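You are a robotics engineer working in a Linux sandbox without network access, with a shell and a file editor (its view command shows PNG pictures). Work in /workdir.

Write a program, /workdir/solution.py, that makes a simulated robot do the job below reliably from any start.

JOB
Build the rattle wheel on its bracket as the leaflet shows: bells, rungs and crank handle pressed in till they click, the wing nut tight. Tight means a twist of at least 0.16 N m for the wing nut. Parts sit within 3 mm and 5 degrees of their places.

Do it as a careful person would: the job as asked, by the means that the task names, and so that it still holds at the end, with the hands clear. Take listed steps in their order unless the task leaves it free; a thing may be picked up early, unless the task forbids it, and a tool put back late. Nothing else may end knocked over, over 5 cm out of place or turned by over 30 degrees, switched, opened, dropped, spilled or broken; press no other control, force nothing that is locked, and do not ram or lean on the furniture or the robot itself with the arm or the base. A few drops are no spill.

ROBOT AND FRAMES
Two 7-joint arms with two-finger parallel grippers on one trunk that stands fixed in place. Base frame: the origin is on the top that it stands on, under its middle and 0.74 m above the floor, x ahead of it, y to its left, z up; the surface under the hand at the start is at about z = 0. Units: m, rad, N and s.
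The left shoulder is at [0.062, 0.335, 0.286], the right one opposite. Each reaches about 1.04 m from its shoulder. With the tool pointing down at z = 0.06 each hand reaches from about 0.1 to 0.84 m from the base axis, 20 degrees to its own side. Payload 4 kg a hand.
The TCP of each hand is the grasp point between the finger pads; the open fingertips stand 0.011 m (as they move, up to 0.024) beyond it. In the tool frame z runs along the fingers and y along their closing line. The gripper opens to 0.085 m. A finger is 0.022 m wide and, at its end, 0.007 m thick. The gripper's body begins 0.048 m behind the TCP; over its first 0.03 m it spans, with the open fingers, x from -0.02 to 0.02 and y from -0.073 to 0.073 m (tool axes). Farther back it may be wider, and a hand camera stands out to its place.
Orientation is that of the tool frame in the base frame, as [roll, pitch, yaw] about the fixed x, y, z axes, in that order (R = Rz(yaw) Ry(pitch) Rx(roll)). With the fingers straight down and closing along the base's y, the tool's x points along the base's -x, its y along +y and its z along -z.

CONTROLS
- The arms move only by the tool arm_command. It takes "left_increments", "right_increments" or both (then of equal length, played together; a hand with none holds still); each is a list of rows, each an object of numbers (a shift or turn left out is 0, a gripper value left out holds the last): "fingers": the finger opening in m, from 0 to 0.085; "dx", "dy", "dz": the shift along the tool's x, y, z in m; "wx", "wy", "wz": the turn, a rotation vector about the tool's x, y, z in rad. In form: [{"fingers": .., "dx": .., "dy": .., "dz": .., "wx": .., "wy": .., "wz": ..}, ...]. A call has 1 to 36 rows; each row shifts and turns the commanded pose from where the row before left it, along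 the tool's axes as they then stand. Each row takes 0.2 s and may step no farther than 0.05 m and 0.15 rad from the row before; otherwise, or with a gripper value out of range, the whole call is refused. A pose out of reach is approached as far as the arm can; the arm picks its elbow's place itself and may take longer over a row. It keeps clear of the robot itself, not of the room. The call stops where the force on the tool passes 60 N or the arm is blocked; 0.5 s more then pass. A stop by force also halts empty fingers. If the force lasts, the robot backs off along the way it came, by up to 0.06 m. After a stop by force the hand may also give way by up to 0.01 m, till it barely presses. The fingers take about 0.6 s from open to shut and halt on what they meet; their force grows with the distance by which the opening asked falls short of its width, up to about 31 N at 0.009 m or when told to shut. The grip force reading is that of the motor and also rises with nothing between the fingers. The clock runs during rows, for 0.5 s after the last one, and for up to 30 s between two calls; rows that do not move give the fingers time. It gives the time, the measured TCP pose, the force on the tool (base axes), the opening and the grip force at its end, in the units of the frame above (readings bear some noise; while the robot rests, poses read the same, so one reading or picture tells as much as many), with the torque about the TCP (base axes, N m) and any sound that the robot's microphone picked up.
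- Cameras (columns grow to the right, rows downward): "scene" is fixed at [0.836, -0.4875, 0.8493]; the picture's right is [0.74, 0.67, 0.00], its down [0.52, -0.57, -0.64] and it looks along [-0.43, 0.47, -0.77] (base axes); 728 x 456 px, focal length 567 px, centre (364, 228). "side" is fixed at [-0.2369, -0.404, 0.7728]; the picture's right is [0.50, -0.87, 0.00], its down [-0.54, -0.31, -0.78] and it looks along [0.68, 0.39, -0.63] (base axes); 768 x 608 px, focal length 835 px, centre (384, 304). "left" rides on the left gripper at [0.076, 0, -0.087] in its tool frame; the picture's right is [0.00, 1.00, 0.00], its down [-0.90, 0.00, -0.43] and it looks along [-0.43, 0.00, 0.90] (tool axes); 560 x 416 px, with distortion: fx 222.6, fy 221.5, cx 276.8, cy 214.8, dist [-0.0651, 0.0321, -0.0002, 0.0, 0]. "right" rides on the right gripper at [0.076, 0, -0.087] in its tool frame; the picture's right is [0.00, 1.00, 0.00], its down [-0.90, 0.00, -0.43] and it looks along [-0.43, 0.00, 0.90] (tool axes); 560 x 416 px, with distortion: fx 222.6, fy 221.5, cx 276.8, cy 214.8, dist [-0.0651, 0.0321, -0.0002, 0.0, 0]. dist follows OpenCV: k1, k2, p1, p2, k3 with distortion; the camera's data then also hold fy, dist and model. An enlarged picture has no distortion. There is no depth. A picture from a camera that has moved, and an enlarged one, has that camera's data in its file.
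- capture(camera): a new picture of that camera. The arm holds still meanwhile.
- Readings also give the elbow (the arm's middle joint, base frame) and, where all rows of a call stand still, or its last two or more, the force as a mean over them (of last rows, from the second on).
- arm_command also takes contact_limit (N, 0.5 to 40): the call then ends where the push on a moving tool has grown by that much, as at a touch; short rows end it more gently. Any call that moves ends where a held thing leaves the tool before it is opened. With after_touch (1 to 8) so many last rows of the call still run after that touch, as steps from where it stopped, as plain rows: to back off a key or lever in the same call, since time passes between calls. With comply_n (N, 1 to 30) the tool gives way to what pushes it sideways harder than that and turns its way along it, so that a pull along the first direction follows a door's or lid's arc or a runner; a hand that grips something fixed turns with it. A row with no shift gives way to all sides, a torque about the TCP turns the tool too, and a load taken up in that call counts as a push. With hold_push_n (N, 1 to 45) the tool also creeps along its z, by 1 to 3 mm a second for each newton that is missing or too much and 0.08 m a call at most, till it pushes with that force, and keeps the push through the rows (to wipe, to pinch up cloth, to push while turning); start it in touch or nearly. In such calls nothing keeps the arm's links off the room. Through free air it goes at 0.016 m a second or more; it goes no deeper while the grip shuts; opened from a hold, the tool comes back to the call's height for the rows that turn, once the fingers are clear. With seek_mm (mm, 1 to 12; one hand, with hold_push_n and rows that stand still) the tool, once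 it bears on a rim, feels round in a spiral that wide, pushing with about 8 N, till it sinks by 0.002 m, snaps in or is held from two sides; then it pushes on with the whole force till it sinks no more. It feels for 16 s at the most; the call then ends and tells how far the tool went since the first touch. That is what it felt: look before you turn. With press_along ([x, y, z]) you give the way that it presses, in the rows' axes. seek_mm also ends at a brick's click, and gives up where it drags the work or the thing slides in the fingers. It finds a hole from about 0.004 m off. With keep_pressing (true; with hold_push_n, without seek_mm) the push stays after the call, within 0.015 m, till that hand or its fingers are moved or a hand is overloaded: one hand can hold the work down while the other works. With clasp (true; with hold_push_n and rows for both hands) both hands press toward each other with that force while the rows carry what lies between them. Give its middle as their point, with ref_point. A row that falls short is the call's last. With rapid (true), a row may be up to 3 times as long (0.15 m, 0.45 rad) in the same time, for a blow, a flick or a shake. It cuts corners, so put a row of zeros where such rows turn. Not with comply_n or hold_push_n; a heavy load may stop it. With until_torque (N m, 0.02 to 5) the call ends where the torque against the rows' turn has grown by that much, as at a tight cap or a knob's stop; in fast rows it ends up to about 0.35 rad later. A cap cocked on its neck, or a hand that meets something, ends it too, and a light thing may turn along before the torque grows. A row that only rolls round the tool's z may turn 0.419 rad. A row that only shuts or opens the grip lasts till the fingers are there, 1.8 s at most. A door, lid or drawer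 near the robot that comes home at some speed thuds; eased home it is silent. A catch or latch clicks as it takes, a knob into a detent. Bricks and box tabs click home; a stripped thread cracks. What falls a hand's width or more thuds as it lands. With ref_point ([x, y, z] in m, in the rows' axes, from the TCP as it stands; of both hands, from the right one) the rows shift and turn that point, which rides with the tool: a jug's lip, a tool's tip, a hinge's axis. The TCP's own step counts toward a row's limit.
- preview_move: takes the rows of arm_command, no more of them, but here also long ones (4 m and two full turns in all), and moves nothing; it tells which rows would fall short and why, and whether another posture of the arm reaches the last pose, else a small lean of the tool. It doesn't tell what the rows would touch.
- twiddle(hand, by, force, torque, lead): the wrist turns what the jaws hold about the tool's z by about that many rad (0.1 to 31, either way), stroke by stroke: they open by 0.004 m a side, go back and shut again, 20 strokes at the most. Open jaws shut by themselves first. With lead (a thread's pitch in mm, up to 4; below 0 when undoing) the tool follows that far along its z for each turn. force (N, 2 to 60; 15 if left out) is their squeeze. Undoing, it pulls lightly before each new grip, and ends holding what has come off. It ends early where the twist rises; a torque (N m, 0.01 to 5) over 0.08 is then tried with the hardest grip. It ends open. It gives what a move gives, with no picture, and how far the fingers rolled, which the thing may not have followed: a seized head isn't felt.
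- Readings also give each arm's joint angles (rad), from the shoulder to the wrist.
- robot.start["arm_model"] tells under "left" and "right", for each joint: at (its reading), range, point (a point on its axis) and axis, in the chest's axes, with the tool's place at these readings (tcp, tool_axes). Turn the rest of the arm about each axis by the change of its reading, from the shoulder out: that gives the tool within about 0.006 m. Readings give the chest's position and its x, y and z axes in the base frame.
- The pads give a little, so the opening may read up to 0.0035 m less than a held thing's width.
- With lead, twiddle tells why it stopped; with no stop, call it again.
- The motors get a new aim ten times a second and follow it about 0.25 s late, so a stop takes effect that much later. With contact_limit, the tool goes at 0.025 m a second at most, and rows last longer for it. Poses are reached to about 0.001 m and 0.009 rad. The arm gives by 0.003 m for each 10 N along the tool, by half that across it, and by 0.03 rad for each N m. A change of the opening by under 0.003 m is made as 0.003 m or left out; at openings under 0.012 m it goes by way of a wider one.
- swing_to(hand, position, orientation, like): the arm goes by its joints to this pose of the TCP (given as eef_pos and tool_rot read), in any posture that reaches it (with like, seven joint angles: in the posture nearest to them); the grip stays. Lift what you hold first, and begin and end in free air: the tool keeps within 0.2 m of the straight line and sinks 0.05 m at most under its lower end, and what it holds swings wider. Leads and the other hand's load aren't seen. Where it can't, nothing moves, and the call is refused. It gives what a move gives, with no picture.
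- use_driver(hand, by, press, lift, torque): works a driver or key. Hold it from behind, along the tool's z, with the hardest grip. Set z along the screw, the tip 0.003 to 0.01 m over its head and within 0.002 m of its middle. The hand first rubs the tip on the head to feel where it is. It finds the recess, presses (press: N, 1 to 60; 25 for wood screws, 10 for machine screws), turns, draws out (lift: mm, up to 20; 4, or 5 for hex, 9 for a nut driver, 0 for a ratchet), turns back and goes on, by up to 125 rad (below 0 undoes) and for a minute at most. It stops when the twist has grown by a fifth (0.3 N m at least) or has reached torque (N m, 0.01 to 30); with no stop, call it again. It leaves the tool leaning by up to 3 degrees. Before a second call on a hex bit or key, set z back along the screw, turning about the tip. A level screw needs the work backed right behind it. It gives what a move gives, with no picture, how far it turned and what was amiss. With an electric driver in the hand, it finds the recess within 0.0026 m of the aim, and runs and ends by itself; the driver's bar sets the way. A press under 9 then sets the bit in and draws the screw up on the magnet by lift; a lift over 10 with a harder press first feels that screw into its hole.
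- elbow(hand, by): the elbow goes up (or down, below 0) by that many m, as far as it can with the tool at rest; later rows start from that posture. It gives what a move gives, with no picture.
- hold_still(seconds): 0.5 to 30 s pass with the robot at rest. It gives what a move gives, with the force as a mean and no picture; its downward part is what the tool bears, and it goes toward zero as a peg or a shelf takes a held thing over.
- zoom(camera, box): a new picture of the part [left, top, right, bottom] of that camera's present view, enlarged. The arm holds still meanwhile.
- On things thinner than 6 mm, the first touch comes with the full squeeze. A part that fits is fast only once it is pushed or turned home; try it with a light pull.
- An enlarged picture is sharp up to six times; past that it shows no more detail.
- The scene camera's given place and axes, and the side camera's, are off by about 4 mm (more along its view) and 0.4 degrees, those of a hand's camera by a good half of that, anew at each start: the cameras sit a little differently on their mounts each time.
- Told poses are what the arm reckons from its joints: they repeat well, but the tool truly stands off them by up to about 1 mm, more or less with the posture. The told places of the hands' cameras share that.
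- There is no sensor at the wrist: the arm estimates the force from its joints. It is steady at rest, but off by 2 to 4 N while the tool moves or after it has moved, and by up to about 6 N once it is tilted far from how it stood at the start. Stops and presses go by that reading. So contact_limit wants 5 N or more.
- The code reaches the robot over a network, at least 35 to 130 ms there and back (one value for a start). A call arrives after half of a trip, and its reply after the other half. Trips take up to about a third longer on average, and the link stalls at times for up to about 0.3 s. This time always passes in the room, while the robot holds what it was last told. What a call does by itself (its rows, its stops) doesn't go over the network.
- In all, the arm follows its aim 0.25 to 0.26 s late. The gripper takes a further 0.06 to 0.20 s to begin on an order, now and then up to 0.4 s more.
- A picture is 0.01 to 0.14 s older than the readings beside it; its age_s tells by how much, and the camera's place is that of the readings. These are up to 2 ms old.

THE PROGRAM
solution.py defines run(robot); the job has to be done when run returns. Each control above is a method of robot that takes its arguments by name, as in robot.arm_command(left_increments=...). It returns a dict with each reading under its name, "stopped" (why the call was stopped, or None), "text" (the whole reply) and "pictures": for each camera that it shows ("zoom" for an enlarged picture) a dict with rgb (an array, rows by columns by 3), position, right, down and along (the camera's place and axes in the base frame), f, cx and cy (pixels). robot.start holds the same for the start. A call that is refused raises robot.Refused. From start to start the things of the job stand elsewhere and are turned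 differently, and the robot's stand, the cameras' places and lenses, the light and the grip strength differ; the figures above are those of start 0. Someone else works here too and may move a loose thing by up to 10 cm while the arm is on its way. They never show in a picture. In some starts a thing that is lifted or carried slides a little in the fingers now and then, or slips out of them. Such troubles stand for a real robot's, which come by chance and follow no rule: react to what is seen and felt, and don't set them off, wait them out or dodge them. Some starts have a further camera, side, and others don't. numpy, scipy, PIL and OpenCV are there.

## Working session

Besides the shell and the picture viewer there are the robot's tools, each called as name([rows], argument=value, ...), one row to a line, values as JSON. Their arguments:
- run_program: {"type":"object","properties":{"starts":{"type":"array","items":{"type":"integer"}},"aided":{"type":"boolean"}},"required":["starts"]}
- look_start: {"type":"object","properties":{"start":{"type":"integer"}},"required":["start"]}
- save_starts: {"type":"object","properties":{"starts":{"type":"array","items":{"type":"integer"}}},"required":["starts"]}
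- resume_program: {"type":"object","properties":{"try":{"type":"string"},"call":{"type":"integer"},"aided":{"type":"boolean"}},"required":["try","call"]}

Start 0 reads:
clock: 0.0
left_eef_pos: [0.4533, 0.0796, 0.3128]
left_tool_rot: [-3.142, 0.002, 3.14]
left_ft_force: [0.0, 0.0, 0.0]
left_torque: [0.0, 0.0, 0.0]
left_finger_gap: 0.0852
left_grip_force: 0.0
left_joint angles: [0.353, 0.403, -0.326, 1.354, 0.129, 1.401, 2.468]
left_elbow: [0.215, 0.2791, 0.6739]
right_eef_pos: [0.3003, -0.2266, 0.4089]
right_tool_rot: [-3.14, 0.0, -3.141]
right_ft_force: [0.0, 0.0, 0.0]
right_torque: [0.0, 0.0, 0.0]
right_finger_gap: 0.0852
right_grip_force: 0.0
right_joint angles: [1.48, -0.241, 0.813, 1.669, 0.176, 1.641, 2.471]
right_elbow: [0.0591, -0.4259, 0.6959]
chest position: [-0.0, 0.0001, 0.2859]
chest axes: [[1.0, -0.0002, 0.0], [0.0002, 1.0, 0.0], [0.0, 0.0, 1.0]]
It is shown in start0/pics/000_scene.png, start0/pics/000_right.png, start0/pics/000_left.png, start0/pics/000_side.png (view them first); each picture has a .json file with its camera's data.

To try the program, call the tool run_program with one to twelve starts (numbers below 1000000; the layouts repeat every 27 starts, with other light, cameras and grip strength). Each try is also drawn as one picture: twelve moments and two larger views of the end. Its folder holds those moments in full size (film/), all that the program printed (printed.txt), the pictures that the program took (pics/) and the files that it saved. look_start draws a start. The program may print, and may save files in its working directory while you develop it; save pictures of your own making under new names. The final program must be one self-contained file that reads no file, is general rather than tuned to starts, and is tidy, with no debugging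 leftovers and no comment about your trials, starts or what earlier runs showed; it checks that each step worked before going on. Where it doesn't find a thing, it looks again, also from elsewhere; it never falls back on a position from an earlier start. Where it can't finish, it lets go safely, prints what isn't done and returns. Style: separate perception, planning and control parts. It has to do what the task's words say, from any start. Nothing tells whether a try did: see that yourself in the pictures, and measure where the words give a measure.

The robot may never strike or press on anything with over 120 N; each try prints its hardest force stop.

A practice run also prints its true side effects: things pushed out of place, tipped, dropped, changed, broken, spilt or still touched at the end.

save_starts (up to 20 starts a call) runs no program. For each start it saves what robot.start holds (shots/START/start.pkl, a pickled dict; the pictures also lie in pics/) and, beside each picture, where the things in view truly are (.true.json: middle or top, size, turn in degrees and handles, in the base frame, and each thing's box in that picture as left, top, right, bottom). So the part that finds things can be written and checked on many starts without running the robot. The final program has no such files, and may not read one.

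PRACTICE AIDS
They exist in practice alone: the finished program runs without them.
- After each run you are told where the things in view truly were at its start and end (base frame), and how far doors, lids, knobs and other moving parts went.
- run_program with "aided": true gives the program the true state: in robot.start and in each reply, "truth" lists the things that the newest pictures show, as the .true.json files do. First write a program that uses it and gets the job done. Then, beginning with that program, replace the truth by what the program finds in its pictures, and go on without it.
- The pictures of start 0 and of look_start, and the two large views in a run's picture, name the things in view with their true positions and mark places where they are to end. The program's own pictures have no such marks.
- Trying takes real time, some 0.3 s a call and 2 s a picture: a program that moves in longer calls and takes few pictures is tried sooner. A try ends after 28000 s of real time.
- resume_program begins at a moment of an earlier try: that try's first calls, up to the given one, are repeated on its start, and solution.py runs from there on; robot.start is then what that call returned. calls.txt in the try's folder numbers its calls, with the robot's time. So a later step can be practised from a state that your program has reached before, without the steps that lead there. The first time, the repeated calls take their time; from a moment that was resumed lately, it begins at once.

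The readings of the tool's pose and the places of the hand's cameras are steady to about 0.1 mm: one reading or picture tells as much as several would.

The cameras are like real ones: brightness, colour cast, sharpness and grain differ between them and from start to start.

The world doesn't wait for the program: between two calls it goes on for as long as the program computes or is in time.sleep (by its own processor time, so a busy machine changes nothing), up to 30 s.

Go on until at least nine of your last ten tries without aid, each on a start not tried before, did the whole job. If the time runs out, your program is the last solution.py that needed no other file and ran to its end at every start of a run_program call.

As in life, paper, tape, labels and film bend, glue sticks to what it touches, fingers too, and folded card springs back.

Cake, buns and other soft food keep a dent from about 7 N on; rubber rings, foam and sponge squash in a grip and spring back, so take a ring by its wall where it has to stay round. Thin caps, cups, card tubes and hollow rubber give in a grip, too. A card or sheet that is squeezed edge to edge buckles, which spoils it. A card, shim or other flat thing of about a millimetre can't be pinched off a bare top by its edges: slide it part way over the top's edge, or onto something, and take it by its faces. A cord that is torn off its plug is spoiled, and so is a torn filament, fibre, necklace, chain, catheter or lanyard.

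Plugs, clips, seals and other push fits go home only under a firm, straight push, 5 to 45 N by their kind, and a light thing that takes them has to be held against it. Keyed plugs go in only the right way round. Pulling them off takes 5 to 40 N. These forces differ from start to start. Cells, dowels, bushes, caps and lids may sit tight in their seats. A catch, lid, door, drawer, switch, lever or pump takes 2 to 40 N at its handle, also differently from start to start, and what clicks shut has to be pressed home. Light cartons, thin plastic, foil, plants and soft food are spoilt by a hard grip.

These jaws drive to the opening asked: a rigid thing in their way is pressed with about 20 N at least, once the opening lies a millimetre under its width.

```bash
cd /workdir; ls -laR . | head -100; nproc; free -g; python3 -c "import cv2, scipy, numpy; print(cv2.__version__, scipy.__version__, numpy.__version__)"; python3 --version
```

```text
.:
total 16
drwxr-xr-x  4 agent agent 4096 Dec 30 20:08 .
drwxr-xr-x 22 root  root  4096 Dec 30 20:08 ..
drwxr-xr-x  2 agent agent 4096 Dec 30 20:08 pics
drwxr-xr-x  3 agent agent 4096 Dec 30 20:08 start0

./pics:
total 8
drwxr-xr-x 2 agent agent 4096 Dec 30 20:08 .
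drwxr-xr-x 4 agent agent 4096 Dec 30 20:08 ..

./start0:
total 12
drwxr-xr-x 3 agent agent 4096 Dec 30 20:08 .
drwxr-xr-x 4 agent agent 4096 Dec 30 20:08 ..
drwxr-xr-x 2 agent agent 4096 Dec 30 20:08 pics

./start0/pics:
total 1956
drwxr-xr-x 2 agent agent   4096 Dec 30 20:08 .
drwxr-xr-x 3 agent agent   4096 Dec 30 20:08 ..
-rw-r--r-- 1 agent agent    270 Jan  1  1970 000_left.json
-rw-r--r-- 1 agent agent 301486 Jan  1  1970 000_left.png
-rw-r--r-- 1 agent agent    271 Jan  1  1970 000_right.json
-rw-r--r-- 1 agent agent 305744 Jan  1  1970 000_right.png
-rw-r--r-- 1 agent agent    196 Jan  1  1970 000_scene.json
-rw-r--r-- 1 agent agent 560525 Jan  1  1970 000_scene.png
-rw-r--r-- 1 agent agent    197 Jan  1  1970 000_side.json
-rw-r--r-- 1 agent agent 804061 Jan  1  1970 000_side.png
2
               total        used        free      shared  buff/cache   available
Mem:               3           0           3           0           0           3
Swap:              0           0           0
4.12.0 1.16.1 2.3.5
Python 3.13.15
```

View /workdir/start0/pics/000_scene.png

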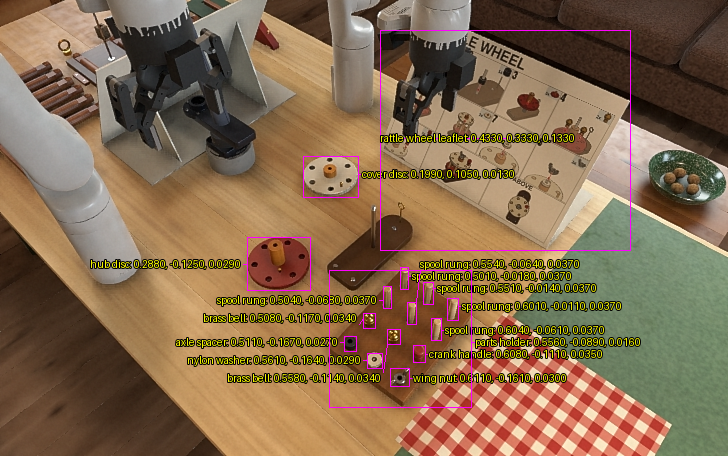

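View /workdir/start0/pics/000_side.png

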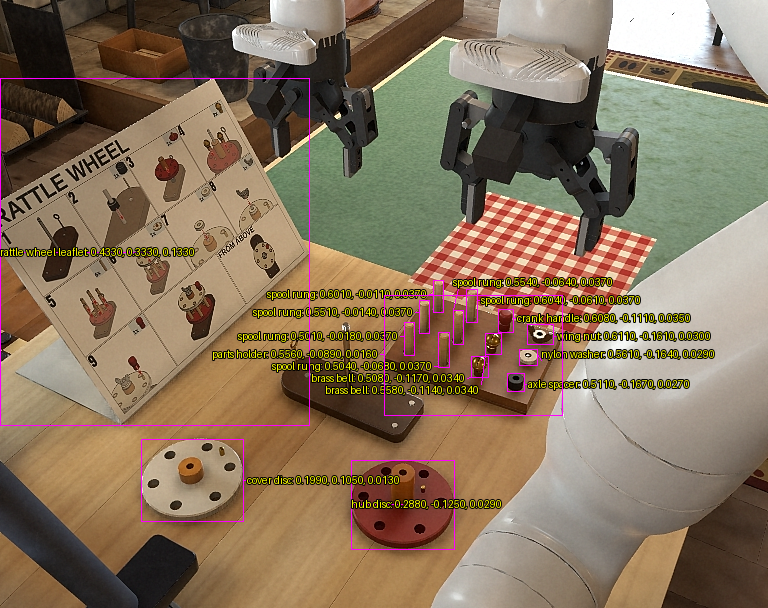

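View /workdir/start0/pics/000_left.png

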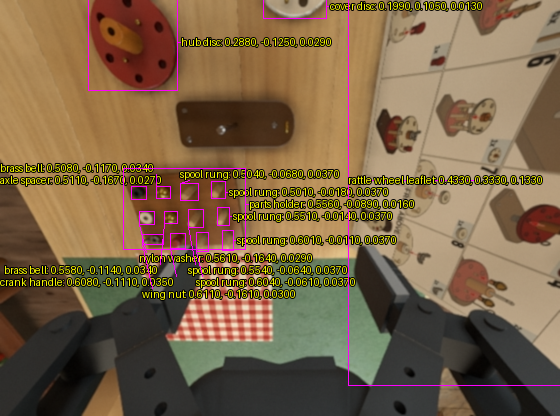

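View /workdir/start0/pics/000_right.png

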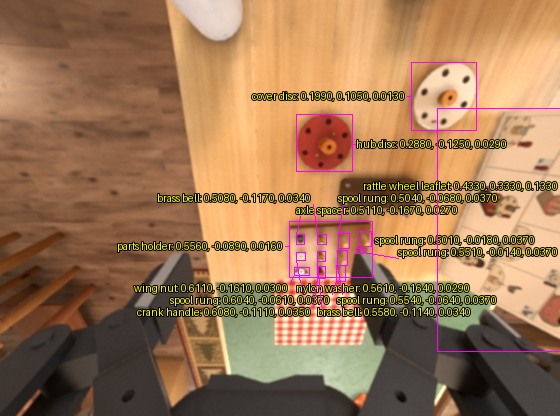

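```bash
cd /workdir; cat start0/pics/*.json; cat > solution.py <<'E'
import numpy as np, pickle
def run(robot):
    s=robot.start
    print(s.keys())
    print(s['text'])
    print(s.get('truth'))
    print(s['arm_model'])
    for b in [(380,30,630,250),(440,40,560,130),(500,70,630,170),(380,100,500,200),(460,150,590,250),(320,190,430,300),(330,260,470,400),(240,225,330,300),(295,145,370,205)]:
        r=robot.zoom(camera='scene',box=list(b))
        print(r['text'])
    for b in [(0,70,310,430),(0,140,160,300),(110,90,270,250),(170,160,310,300),(40,270,200,430),(120,230,260,370),(270,310,440,450),(380,270,570,420),(340,445,470,555),(130,425,255,530)]:
        r=robot.zoom(camera='side',box=list(b))
E
```

```text
{"position": [0.3774, 0.0806, 0.4007], "right": [0.0011, 1.0, 0.001], "down": [0.9009, -0.0014, 0.4339], "along": [0.4339, 0.0004, -0.9009], "f": 222.6, "cx": 276.8, "cy": 214.8, "fy": 221.5, "dist": [-0.0651, 0.0321, -0.0002, 0.0, 0], "model": "radial", "age_s": 0.093}{"position": [0.2237, -0.2269, 0.496], "right": [-0.0003, 1.0, -0.0004], "down": [0.902, 0.0005, 0.4317], "along": [0.4317, -0.0002, -0.902], "f": 222.6, "cx": 276.8, "cy": 214.8, "fy": 221.5, "dist": [-0.0651, 0.0321, -0.0002, 0.0, 0], "model": "radial", "age_s": 0.083}{"position": [0.836, -0.4875, 0.8493], "right": [0.7395, 0.6731, 0.0], "down": [0.516, -0.5669, -0.6421], "along": [-0.4322, 0.4749, -0.7666], "f": 567.3, "cx": 364.0, "cy": 228.0, "age_s": 0.081}{"position": [-0.2369, -0.404, 0.7728], "right": [0.4991, -0.8665, 0.0], "down": [-0.543, -0.3128, -0.7793], "along": [0.6753, 0.389, -0.6266], "f": 835.2, "cx": 384.0, "cy": 304.0, "age_s": 0.081}
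```

run_program(starts=[0], aided=true)

```text
start 0: the program ran to its end; ended at 2 s after 19 calls; force stops 0; side effects: none; picture: runs/001_start0/film.png
truly, at the start (base frame, m): axle spacer middle [0.511, -0.167, 0.027], turned -86.0 degrees; hub disc middle [0.288, -0.125, 0.029], turned 114.0 degrees; cover disc middle [0.199, 0.105, 0.013], turned -44.0 degrees; nylon washer middle [0.561, -0.164, 0.029], turned -86.0 degrees; spool rung middle [0.504, -0.068, 0.037], turned -86.0 degrees; spool rung middle [0.501, -0.018, 0.037], turned -86.0 degrees; spool rung middle [0.554, -0.064, 0.037], turned -86.0 degrees; spool rung middle [0.551, -0.014, 0.037], turned -86.0 degrees; spool rung middle [0.604, -0.061, 0.037], turned -86.0 degrees; spool rung middle [0.601, -0.011, 0.037], turned -86.0 degrees; brass bell middle [0.508, -0.117, 0.034], turned -86.0 degrees; brass bell middle [0.558, -0.114, 0.034], turned -86.0 degrees; crank handle middle [0.608, -0.111, 0.035], turned -86.0 degrees; wing nut middle [0.611, -0.161, 0.03], turned 84.0 degrees; rattle wheel leaflet middle [0.433, 0.333, 0.133], turned 0.0 degrees; parts holder middle [0.556, -0.089, 0.016], turned 4.0 degrees
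truly, at the end (base frame, m): axle spacer middle [0.511, -0.167, 0.027], turned -86.0 degrees; hub disc middle [0.288, -0.125, 0.029], turned 114.0 degrees; cover disc middle [0.199, 0.105, 0.013], turned -44.0 degrees; nylon washer middle [0.561, -0.164, 0.029], turned -86.0 degrees; spool rung middle [0.504, -0.068, 0.037], turned -86.0 degrees; spool rung middle [0.501, -0.018, 0.037], turned -86.0 degrees; spool rung middle [0.554, -0.064, 0.037], turned -86.0 degrees; spool rung middle [0.551, -0.014, 0.037], turned -86.0 degrees; spool rung middle [0.604, -0.061, 0.037], turned -86.0 degrees; spool rung middle [0.601, -0.011, 0.037], turned -86.0 degrees; brass bell middle [0.508, -0.117, 0.034], turned -86.0 degrees; brass bell middle [0.558, -0.114, 0.034], turned -86.0 degrees; crank handle middle [0.608, -0.111, 0.035], turned -86.0 degrees; wing nut middle [0.611, -0.161, 0.03], turned 84.0 degrees; rattle wheel leaflet middle [0.433, 0.333, 0.133], turned 0.0 degrees; parts holder middle [0.556, -0.089, 0.016], turned 4.0 degrees
9, 0.019, 0.03], 'yaw': -86.0, 'tilt': 0, 'foot_top_z': [0.02, 0.05]}, {'name': 'wing nut', 'centre': [0.611, -0.161, 0.03], 'size': [0.038, 0.017, 0.019], 'yaw': 84.0, 'tilt': 0, 'foot_top_z': [0.02, 0.039]}, {'name': 'rattle wheel leaflet', 'centre': [0.433, 0.333, 0.133], 'size': [0.42, 0.193, 0.265], 'yaw': 0.0, 'tilt': 0, 'foot_top_z': [0.0, 0.265]}, {'name': 'parts holder', 'centre': [0.556, -0.089, 0.016], 'size': [0.15, 0.2, 0.032], 'yaw': 4.0, 'tilt': 0, 'foot_top_z': [0.0, 0.032]}]
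{'left': {'at': [0.35325, 0.403, -0.3262, 1.3549, 0.12881, 1.40237, 2.4672], 'range': [[-3.05433, 3.05433], [-2.19911, 2.19911], [-3.05433, 3.05433], [0.03491, 2.53073], [-3.05433, 3.05433], [-2.04204, 2.04204], [-3.05433, 3.05433]], 'point': [[0.06, 0.33, -0.1283], [0.0619, 0.335, 0.0], [0.1415, 0.3125, 0.1936], [0.215, 0.2789, 0.3879], [0.3715, 0.1453, 0.3542], [0.4528, 0.0797, 0.3366], [0.4531, 0.0795, 0.1692]], 'axis': [[0.0, 0.0, -1.0], [0.346, 0.9382, 0.0], [0.3679, -0.1357, 0.9199], [0.6043, 0.7868, -0.1256], [0.7692, -0.6172, -0.1657], [0.626, 0.7798, 0.0011], [0.0022, -0.0004, -1.0]], 'slides': [False, False, False, False, False, False, False], 'tcp': [0.4534, 0.0795, 0.0271], 'tool_axes': [[-1.0, 0.0019, -0.0022], [0.0019, 1.0, -0.0004], [0.0022, -0.0004, -1.0]]}, 'right': {'at': [1.48056, -0.24103, 0.81263, 1.66801, 0.17575, 1.64061, 2.47104], 'range': [[-3.05433, 3.05433], [-2.19911, 2.19911], [-3.05433, 3.05433], [0.03491, 2.53073], [-3.05433, 3.05433], [-2.04204, 2.04204], [-3.05433, 3.05433]], 'point': [[0.06, -0.33, -0.1283], [0.0654, -0.3305, 0.0], [0.0672, -0.3811, 0.2043], [0.0587, -0.4262, 0.4097], [0.2177, -0.2921, 0.4252], [0.3004, -0.2264, 0.4326], [0.3003, -0.2265, 0.2651]], 'axis': [[0.0, 0.0, 1.0], [-0.9959, 0.0902, 0.0], [0.0215, 0.2377, -0.9711], [-0.6212, 0.7643, 0.1733], [-0.7818, -0.6197, -0.0691], [-0.6211, 0.7837, -0.0012], [-0.0003, 0.0014, 1.0]], 'slides': [False, False, False, False, False, False, False], 'tcp': [0.3004, -0.2267, 0.1231], 'tool_axes': [[-1.0, 0.0004, -0.0003], [0.0004, 1.0, -0.0014], [0.0003, -0.0014, -1.0]]}}
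2.07 times; it has an f, cx and cy of its own
5.07 times; it has an f, cx and cy of its own
4.56 times; it has an f, cx and cy of its own
4.56 times; it has an f, cx and cy of its own
4.56 times; it has an f, cx and cy of its own
4.15 times; it has an f, cx and cy of its own
3.26 times; it has an f, cx and cy of its own
6.08 times; it has an f, cx and cy of its own
7.60 times; it has an f, cx and cy of its own
```

save_starts(starts=[0,1,2,3,4,5,6,7,8,9,10,11,12,13])

```text
shots/0: start.pkl, pics/000_scene.true.json, pics/000_right.true.json, pics/000_left.true.json, pics/000_side.true.json
shots/1: start.pkl, pics/000_scene.true.json, pics/000_right.true.json, pics/000_left.true.json, pics/000_side.true.json
shots/2: start.pkl, pics/000_scene.true.json, pics/000_right.true.json, pics/000_left.true.json, pics/000_side.true.json
shots/3: start.pkl, pics/000_scene.true.json, pics/000_right.true.json, pics/000_left.true.json, pics/000_side.true.json
shots/4: start.pkl, pics/000_scene.true.json, pics/000_right.true.json, pics/000_left.true.json, pics/000_side.true.json
shots/5: start.pkl, pics/000_scene.true.json, pics/000_right.true.json, pics/000_left.true.json, pics/000_side.true.json
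shots/6: start.pkl, pics/000_scene.true.json, pics/000_right.true.json, pics/000_left.true.json, pics/000_side.true.json
shots/7: start.pkl, pics/000_scene.true.json, pics/000_right.true.json, pics/000_left.true.json, pics/000_side.true.json
shots/8: start.pkl, pics/000_scene.true.json, pics/000_right.true.json, pics/000_left.true.json, pics/000_side.true.json
shots/9: start.pkl, pics/000_scene.true.json, pics/000_right.true.json, pics/000_left.true.json, pics/000_side.true.json
shots/10: start.pkl, pics/000_scene.true.json, pics/000_right.true.json, pics/000_left.true.json, pics/000_side.true.json
shots/11: start.pkl, pics/000_scene.true.json, pics/000_right.true.json, pics/000_left.true.json, pics/000_side.true.json
shots/12: start.pkl, pics/000_scene.true.json, pics/000_right.true.json, pics/000_left.true.json, pics/000_side.true.json
shots/13: start.pkl, pics/000_scene.true.json, pics/000_right.true.json, pics/000_left.true.json, pics/000_side.true.json
```

```bash
cd /workdir; ls -R runs/001_start0 | head -80; cat runs/001_start0/printed.txt | head -c 9000; cat shots/0/pics/000_scene.true.json
```

```text
runs/001_start0:
calls.txt
film
film.png
pics
printed.txt
solution.py

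runs/001_start0/film:
00_0s.png
01_0s.png
02_0s.png
03_0s.png
04_0s.png
05_0s.png
06_2s.png
07_2s.png
08_2s.png
09_2s.png
10_2s.png
11_2s.png

runs/001_start0/pics:
000_left.json
000_left.png
000_right.json
000_right.png
000_scene.json
000_scene.png
000_side.json
000_side.png
001_zoom.json
001_zoom.png
002_zoom.json
002_zoom.png
003_zoom.json
003_zoom.png
004_zoom.json
004_zoom.png
005_zoom.json
005_zoom.png
006_zoom.json
006_zoom.png
007_zoom.json
007_zoom.png
008_zoom.json
008_zoom.png
009_zoom.json
009_zoom.png
010_zoom.json
010_zoom.png
011_zoom.json
011_zoom.png
012_zoom.json
012_zoom.png
013_zoom.json
013_zoom.png
014_zoom.json
014_zoom.png
015_zoom.json
015_zoom.png
016_zoom.json
016_zoom.png
017_zoom.json
017_zoom.png
018_zoom.json
018_zoom.png
019_zoom.json
019_zoom.png
dict_keys(['stopped', 'text', 'clock', 'left_eef_pos', 'left_tool_rot', 'left_ft_force', 'left_torque', 'left_finger_gap', 'left_grip_force', 'left_joint angles', 'left_elbow', 'right_eef_pos', 'right_tool_rot', 'right_ft_force', 'right_torque', 'right_finger_gap', 'right_grip_force', 'right_joint angles', 'right_elbow', 'chest position', 'chest axes', 'truth', 'pictures', 'arm_model'])
clock: 0.0
left_eef_pos: [0.4533, 0.0796, 0.3128]
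left_tool_rot: [-3.142, 0.002, 3.14]
left_ft_force: [0.0, 0.0, 0.0]
left_torque: [0.0, 0.0, 0.0]
left_finger_gap: 0.0852
left_grip_force: 0.0
left_joint angles: [0.353, 0.403, -0.326, 1.354, 0.129, 1.401, 2.468]
left_elbow: [0.215, 0.2791, 0.6739]
right_eef_pos: [0.3003, -0.2266, 0.4089]
right_tool_rot: [-3.14, 0.0, -3.141]
right_ft_force: [0.0, 0.0, 0.0]
right_torque: [0.0, 0.0, 0.0]
right_finger_gap: 0.0852
right_grip_force: 0.0
right_joint angles: [1.48, -0.241, 0.813, 1.669, 0.176, 1.641, 2.471]
right_elbow: [0.0591, -0.4259, 0.6959]
chest position: [-0.0, 0.0001, 0.2859]
chest axes: [[1.0, -0.0002, 0.0], [0.0002, 1.0, 0.0], [0.0, 0.0, 1.0]]
[{'name': 'axle spacer', 'centre': [0.511, -0.167, 0.027], 'size': [0.02, 0.019, 0.014], 'yaw': -86.0, 'tilt': 0, 'foot_top_z': [0.02, 0.034]}, {'name': 'hub disc', 'centre': [0.288, -0.125, 0.029], 'size': [0.116, 0.116, 0.058], 'yaw': 114.0, 'tilt': 0, 'foot_top_z': [0.0, 0.058]}, {'name': 'cover disc', 'centre': [0.199, 0.105, 0.013], 'size': [0.115, 0.116, 0.026], 'yaw': -44.0, 'tilt': 0, 'foot_top_z': [0.0, 0.026]}, {'name': 'nylon washer', 'centre': [0.561, -0.164, 0.029], 'size': [0.024, 0.023, 0.006], 'yaw': -86.0, 'tilt': 0, 'foot_top_z': [0.026, 0.032]}, {'name': 'spool rung', 'centre': [0.504, -0.068, 0.037], 'size': [0.012, 0.012, 0.064], 'yaw': -86.0, 'tilt': 0, 'foot_top_z': [0.005, 0.069]}, {'name': 'spool rung', 'centre': [0.501, -0.018, 0.037], 'size': [0.012, 0.012, 0.064], 'yaw': -86.0, 'tilt': 0, 'foot_top_z': [0.005, 0.069]}, {'name': 'spool rung', 'centre': [0.554, -0.064, 0.037], 'size': [0.012, 0.012, 0.064], 'yaw': -86.0, 'tilt': 0, 'foot_top_z': [0.005, 0.069]}, {'name': 'spool rung', 'centre': [0.551, -0.014, 0.037], 'size': [0.012, 0.012, 0.064], 'yaw': -86.0, 'tilt': 0, 'foot_top_z': [0.005, 0.069]},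 {'name': 'spool rung', 'centre': [0.604, -0.061, 0.037], 'size': [0.012, 0.012, 0.064], 'yaw': -86.0, 'tilt': 0, 'foot_top_z': [0.005, 0.069]}, {'name': 'spool rung', 'centre': [0.601, -0.011, 0.037], 'size': [0.012, 0.012, 0.064], 'yaw': -86.0, 'tilt': 0, 'foot_top_z': [0.005, 0.069]}, {'name': 'brass bell', 'centre': [0.508, -0.117, 0.034], 'size': [0.02, 0.02, 0.028], 'yaw': -86.0, 'tilt': 0, 'foot_top_z': [0.02, 0.048]}, {'name': 'brass bell', 'centre': [0.558, -0.114, 0.034], 'size': [0.02, 0.02, 0.028], 'yaw': -86.0, 'tilt': 0, 'foot_top_z': [0.02, 0.048]}, {'name': 'crank handle', 'centre': [0.608, -0.111, 0.035], 'size': [0.019, 0.019, 0.03], 'yaw': -86.0, 'tilt': 0, 'foot_top_z': [0.02, 0.05]}, {'name': 'wing nut', 'centre': [0.611, -0.161, 0.03], 'size': [0.038, 0.017, 0.019], 'yaw': 84.0, 'tilt': 0, 'foot_top_z': [0.02, 0.039]}, {'name': 'rattle wheel leaflet', 'centre': [0.433, 0.333, 0.133], 'size': [0.42, 0.193, 0.265], 'yaw': 0.0, 'tilt': 0, 'foot_top_z': [0.0, 0.265]}, {'name': 'parts holder', 'centre': [0.556, -0.089, 0.016], 'size': [0.15, 0.2, 0.032], 'yaw': 4.0, 'tilt': 0, 'foot_top_z': [0.0, 0.032]}]
{'left': {'at': [0.35325, 0.403, -0.3262, 1.3549, 0.12881, 1.40237, 2.4672], 'range': [[-3.05433, 3.05433], [-2.19911, 2.19911], [-3.05433, 3.05433], [0.03491, 2.53073], [-3.05433, 3.05433], [-2.04204, 2.04204], [-3.05433, 3.05433]], 'point': [[0.06, 0.33, -0.1283], [0.0619, 0.335, 0.0], [0.1415, 0.3125, 0.1936], [0.215, 0.2789, 0.3879], [0.3715, 0.1453, 0.3542], [0.4528, 0.0797, 0.3366], [0.4531, 0.0795, 0.1692]], 'axis': [[0.0, 0.0, -1.0], [0.346, 0.9382, 0.0], [0.3679, -0.1357, 0.9199], [0.6043, 0.7868, -0.1256], [0.7692, -0.6172, -0.1657], [0.626, 0.7798, 0.0011], [0.0022, -0.0004, -1.0]], 'slides': [False, False, False, False, False, False, False],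 'tcp': [0.4534, 0.0795, 0.0271], 'tool_axes': [[-1.0, 0.0019, -0.0022], [0.0019, 1.0, -0.0004], [0.0022, -0.0004, -1.0]]}, 'right': {'at': [1.48056, -0.24103, 0.81263, 1.66801, 0.17575, 1.64061, 2.47104], 'range': [[-3.05433, 3.05433], [-2.19911, 2.19911], [-3.05433, 3.05433], [0.03491, 2.53073], [-3.05433, 3.05433], [-2.04204, 2.04204], [-3.05433, 3.05433]], 'point': [[0.06, -0.33, -0.1283], [0.0654, -0.3305, 0.0], [0.0672, -0.3811, 0.2043], [0.0587, -0.4262, 0.4097], [0.2177, -0.2921, 0.4252], [0.3004, -0.2264, 0.4326], [0.3003, -0.2265, 0.2651]], 'axis': [[0.0, 0.0, 1.0], [-0.9959, 0.0902, 0.0], [0.0215, 0.2377, -0.9711], [-0.6212, 0.7643, 0.1733], [-0.7818, -0.6197, -0.0691], [-0.6211, 0.7837, -0.0012], [-0.0003, 0.0014, 1.0]], 'slides': [False, False, False, False, False, False, False], 'tcp': [0.3004, -0.2267, 0.1231], 'tool_axes': [[-1.0, 0.0004, -0.0003], [0.0004, 1.0, -0.0014], [0.0003, -0.0014, -1.0]]}}
2.07 times; it has an f, cx and cy of its own
5.07 times; it has an f, cx and cy of its own
4.56 times; it has an f, cx and cy of its own
4.56 times; it has an f, cx and cy of its own
4.56 times; it has an f, cx and cy of its own
4.15 times; it has an f, cx and cy of its own
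3.26 times; it has an f, cx and cy of its own
6.08 times; it has an f, cx and cy of its own
7.60 times; it has an f, cx and cy of its own
{"time_s": 0.0, "things": [{"name": "axle spacer", "centre": [0.511, -0.167, 0.027], "size": [0.02, 0.019, 0.014], "yaw": -86.0, "tilt": 0, "foot_top_z": [0.02, 0.034], "box": [344, 336, 356, 351]}, {"name": "hub disc", "centre": [0.288, -0.125, 0.029], "size": [0.116, 0.116, 0.058], "yaw": 114.0, "tilt": 0, "foot_top_z": [0.0, 0.058], "box": [247, 237, 310, 290]}, {"name": "cover disc", "centre": [0.199, 0.105, 0.013], "size": [0.115, 0.116, 0.026], "yaw": -44.0, "tilt": 0, "foot_top_z": [0.0, 0.026], "box": [303, 156, 358, 197]}, {"name": "nylon washer", "centre": [0.561, -0.164, 0.029], "size": [0.024, 0.023, 0.006], "yaw": -86.0, "tilt": 0, "foot_top_z": [0.026, 0.032], "box": [367, 353, 382, 368]}, {"name": "spool rung", "centre": [0.504, -0.068, 0.037], "size": [0.012, 0.012, 0.064], "yaw": -86.0, "tilt": 0, "foot_top_z": [0.005, 0.069], "box": [383, 286, 391, 308]}, {"name": "spool rung", "centre": [0.501, -0.018, 0.037], "size": [0.012, 0.012, 0.064], "yaw": -86.0, "tilt": 0, "foot_top_z": [0.005, 0.069], "box": [400, 267, 408, 289]}, {"name": "spool rung", "centre": [0.554, -0.064, 0.037], "size": [0.012, 0.012, 0.064], "yaw": -86.0, "tilt": 0, "foot_top_z": [0.005, 0.069], "box": [407, 302, 416, 324]}, {"name": "spool rung", "centre": [0.551, -0.014, 0.037], "size": [0.012, 0.012, 0.064], "yaw": -86.0, "tilt": 0, "foot_top_z": [0.005, 0.069], "box": [423, 282, 433, 304]}, {"name": "spool rung", "centre": [0.604, -0.061, 0.037], "size": [0.012, 0.012, 0.064], "yaw": -86.0, "tilt": 0, "foot_top_z": [0.005, 0.069], "box": [431, 318, 441, 340]}, {"name": "spool rung", "centre": [0.601, -0.011, 0.037], "size": [0.012, 0.012, 0.064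], "yaw": -86.0, "tilt": 0, "foot_top_z": [0.005, 0.069], "box": [447, 298, 458, 320]}, {"name": "brass bell", "centre": [0.508, -0.117, 0.034], "size": [0.02, 0.02, 0.028], "yaw": -86.0, "tilt": 0, "foot_top_z": [0.02, 0.048], "box": [363, 313, 375, 328]}, {"name": "brass bell", "centre": [0.558, -0.114, 0.034], "size": [0.02, 0.02, 0.028], "yaw": -86.0, "tilt": 0, "foot_top_z": [0.02, 0.048], "box": [387, 329, 400, 344]}, {"name": "crank handle", "centre": [0.608, -0.111, 0.035], "size": [0.019, 0.019, 0.03], "yaw": -86.0, "tilt": 0, "foot_top_z": [0.02, 0.05], "box": [413, 345, 425, 362]}, {"name": "wing nut", "centre": [0.611, -0.161, 0.03], "size": [0.038, 0.017, 0.019], "yaw": 84.0, "tilt": 0, "foot_top_z": [0.02, 0.039], "box": [390, 368, 409, 386]}, {"name": "rattle wheel leaflet", "centre": [0.433, 0.333, 0.133], "size": [0.42, 0.193, 0.265], "yaw": 0.0, "tilt": 0, "foot_top_z": [0.0, 0.265], "box": [380, 30, 630, 250]}, {"name": "parts holder", "centre": [0.556, -0.089, 0.016], "size": [0.15, 0.2, 0.032], "yaw": 4.0, "tilt": 0, "foot_top_z": [0.0, 0.032], "box": [329, 270, 471, 407]}]}
```

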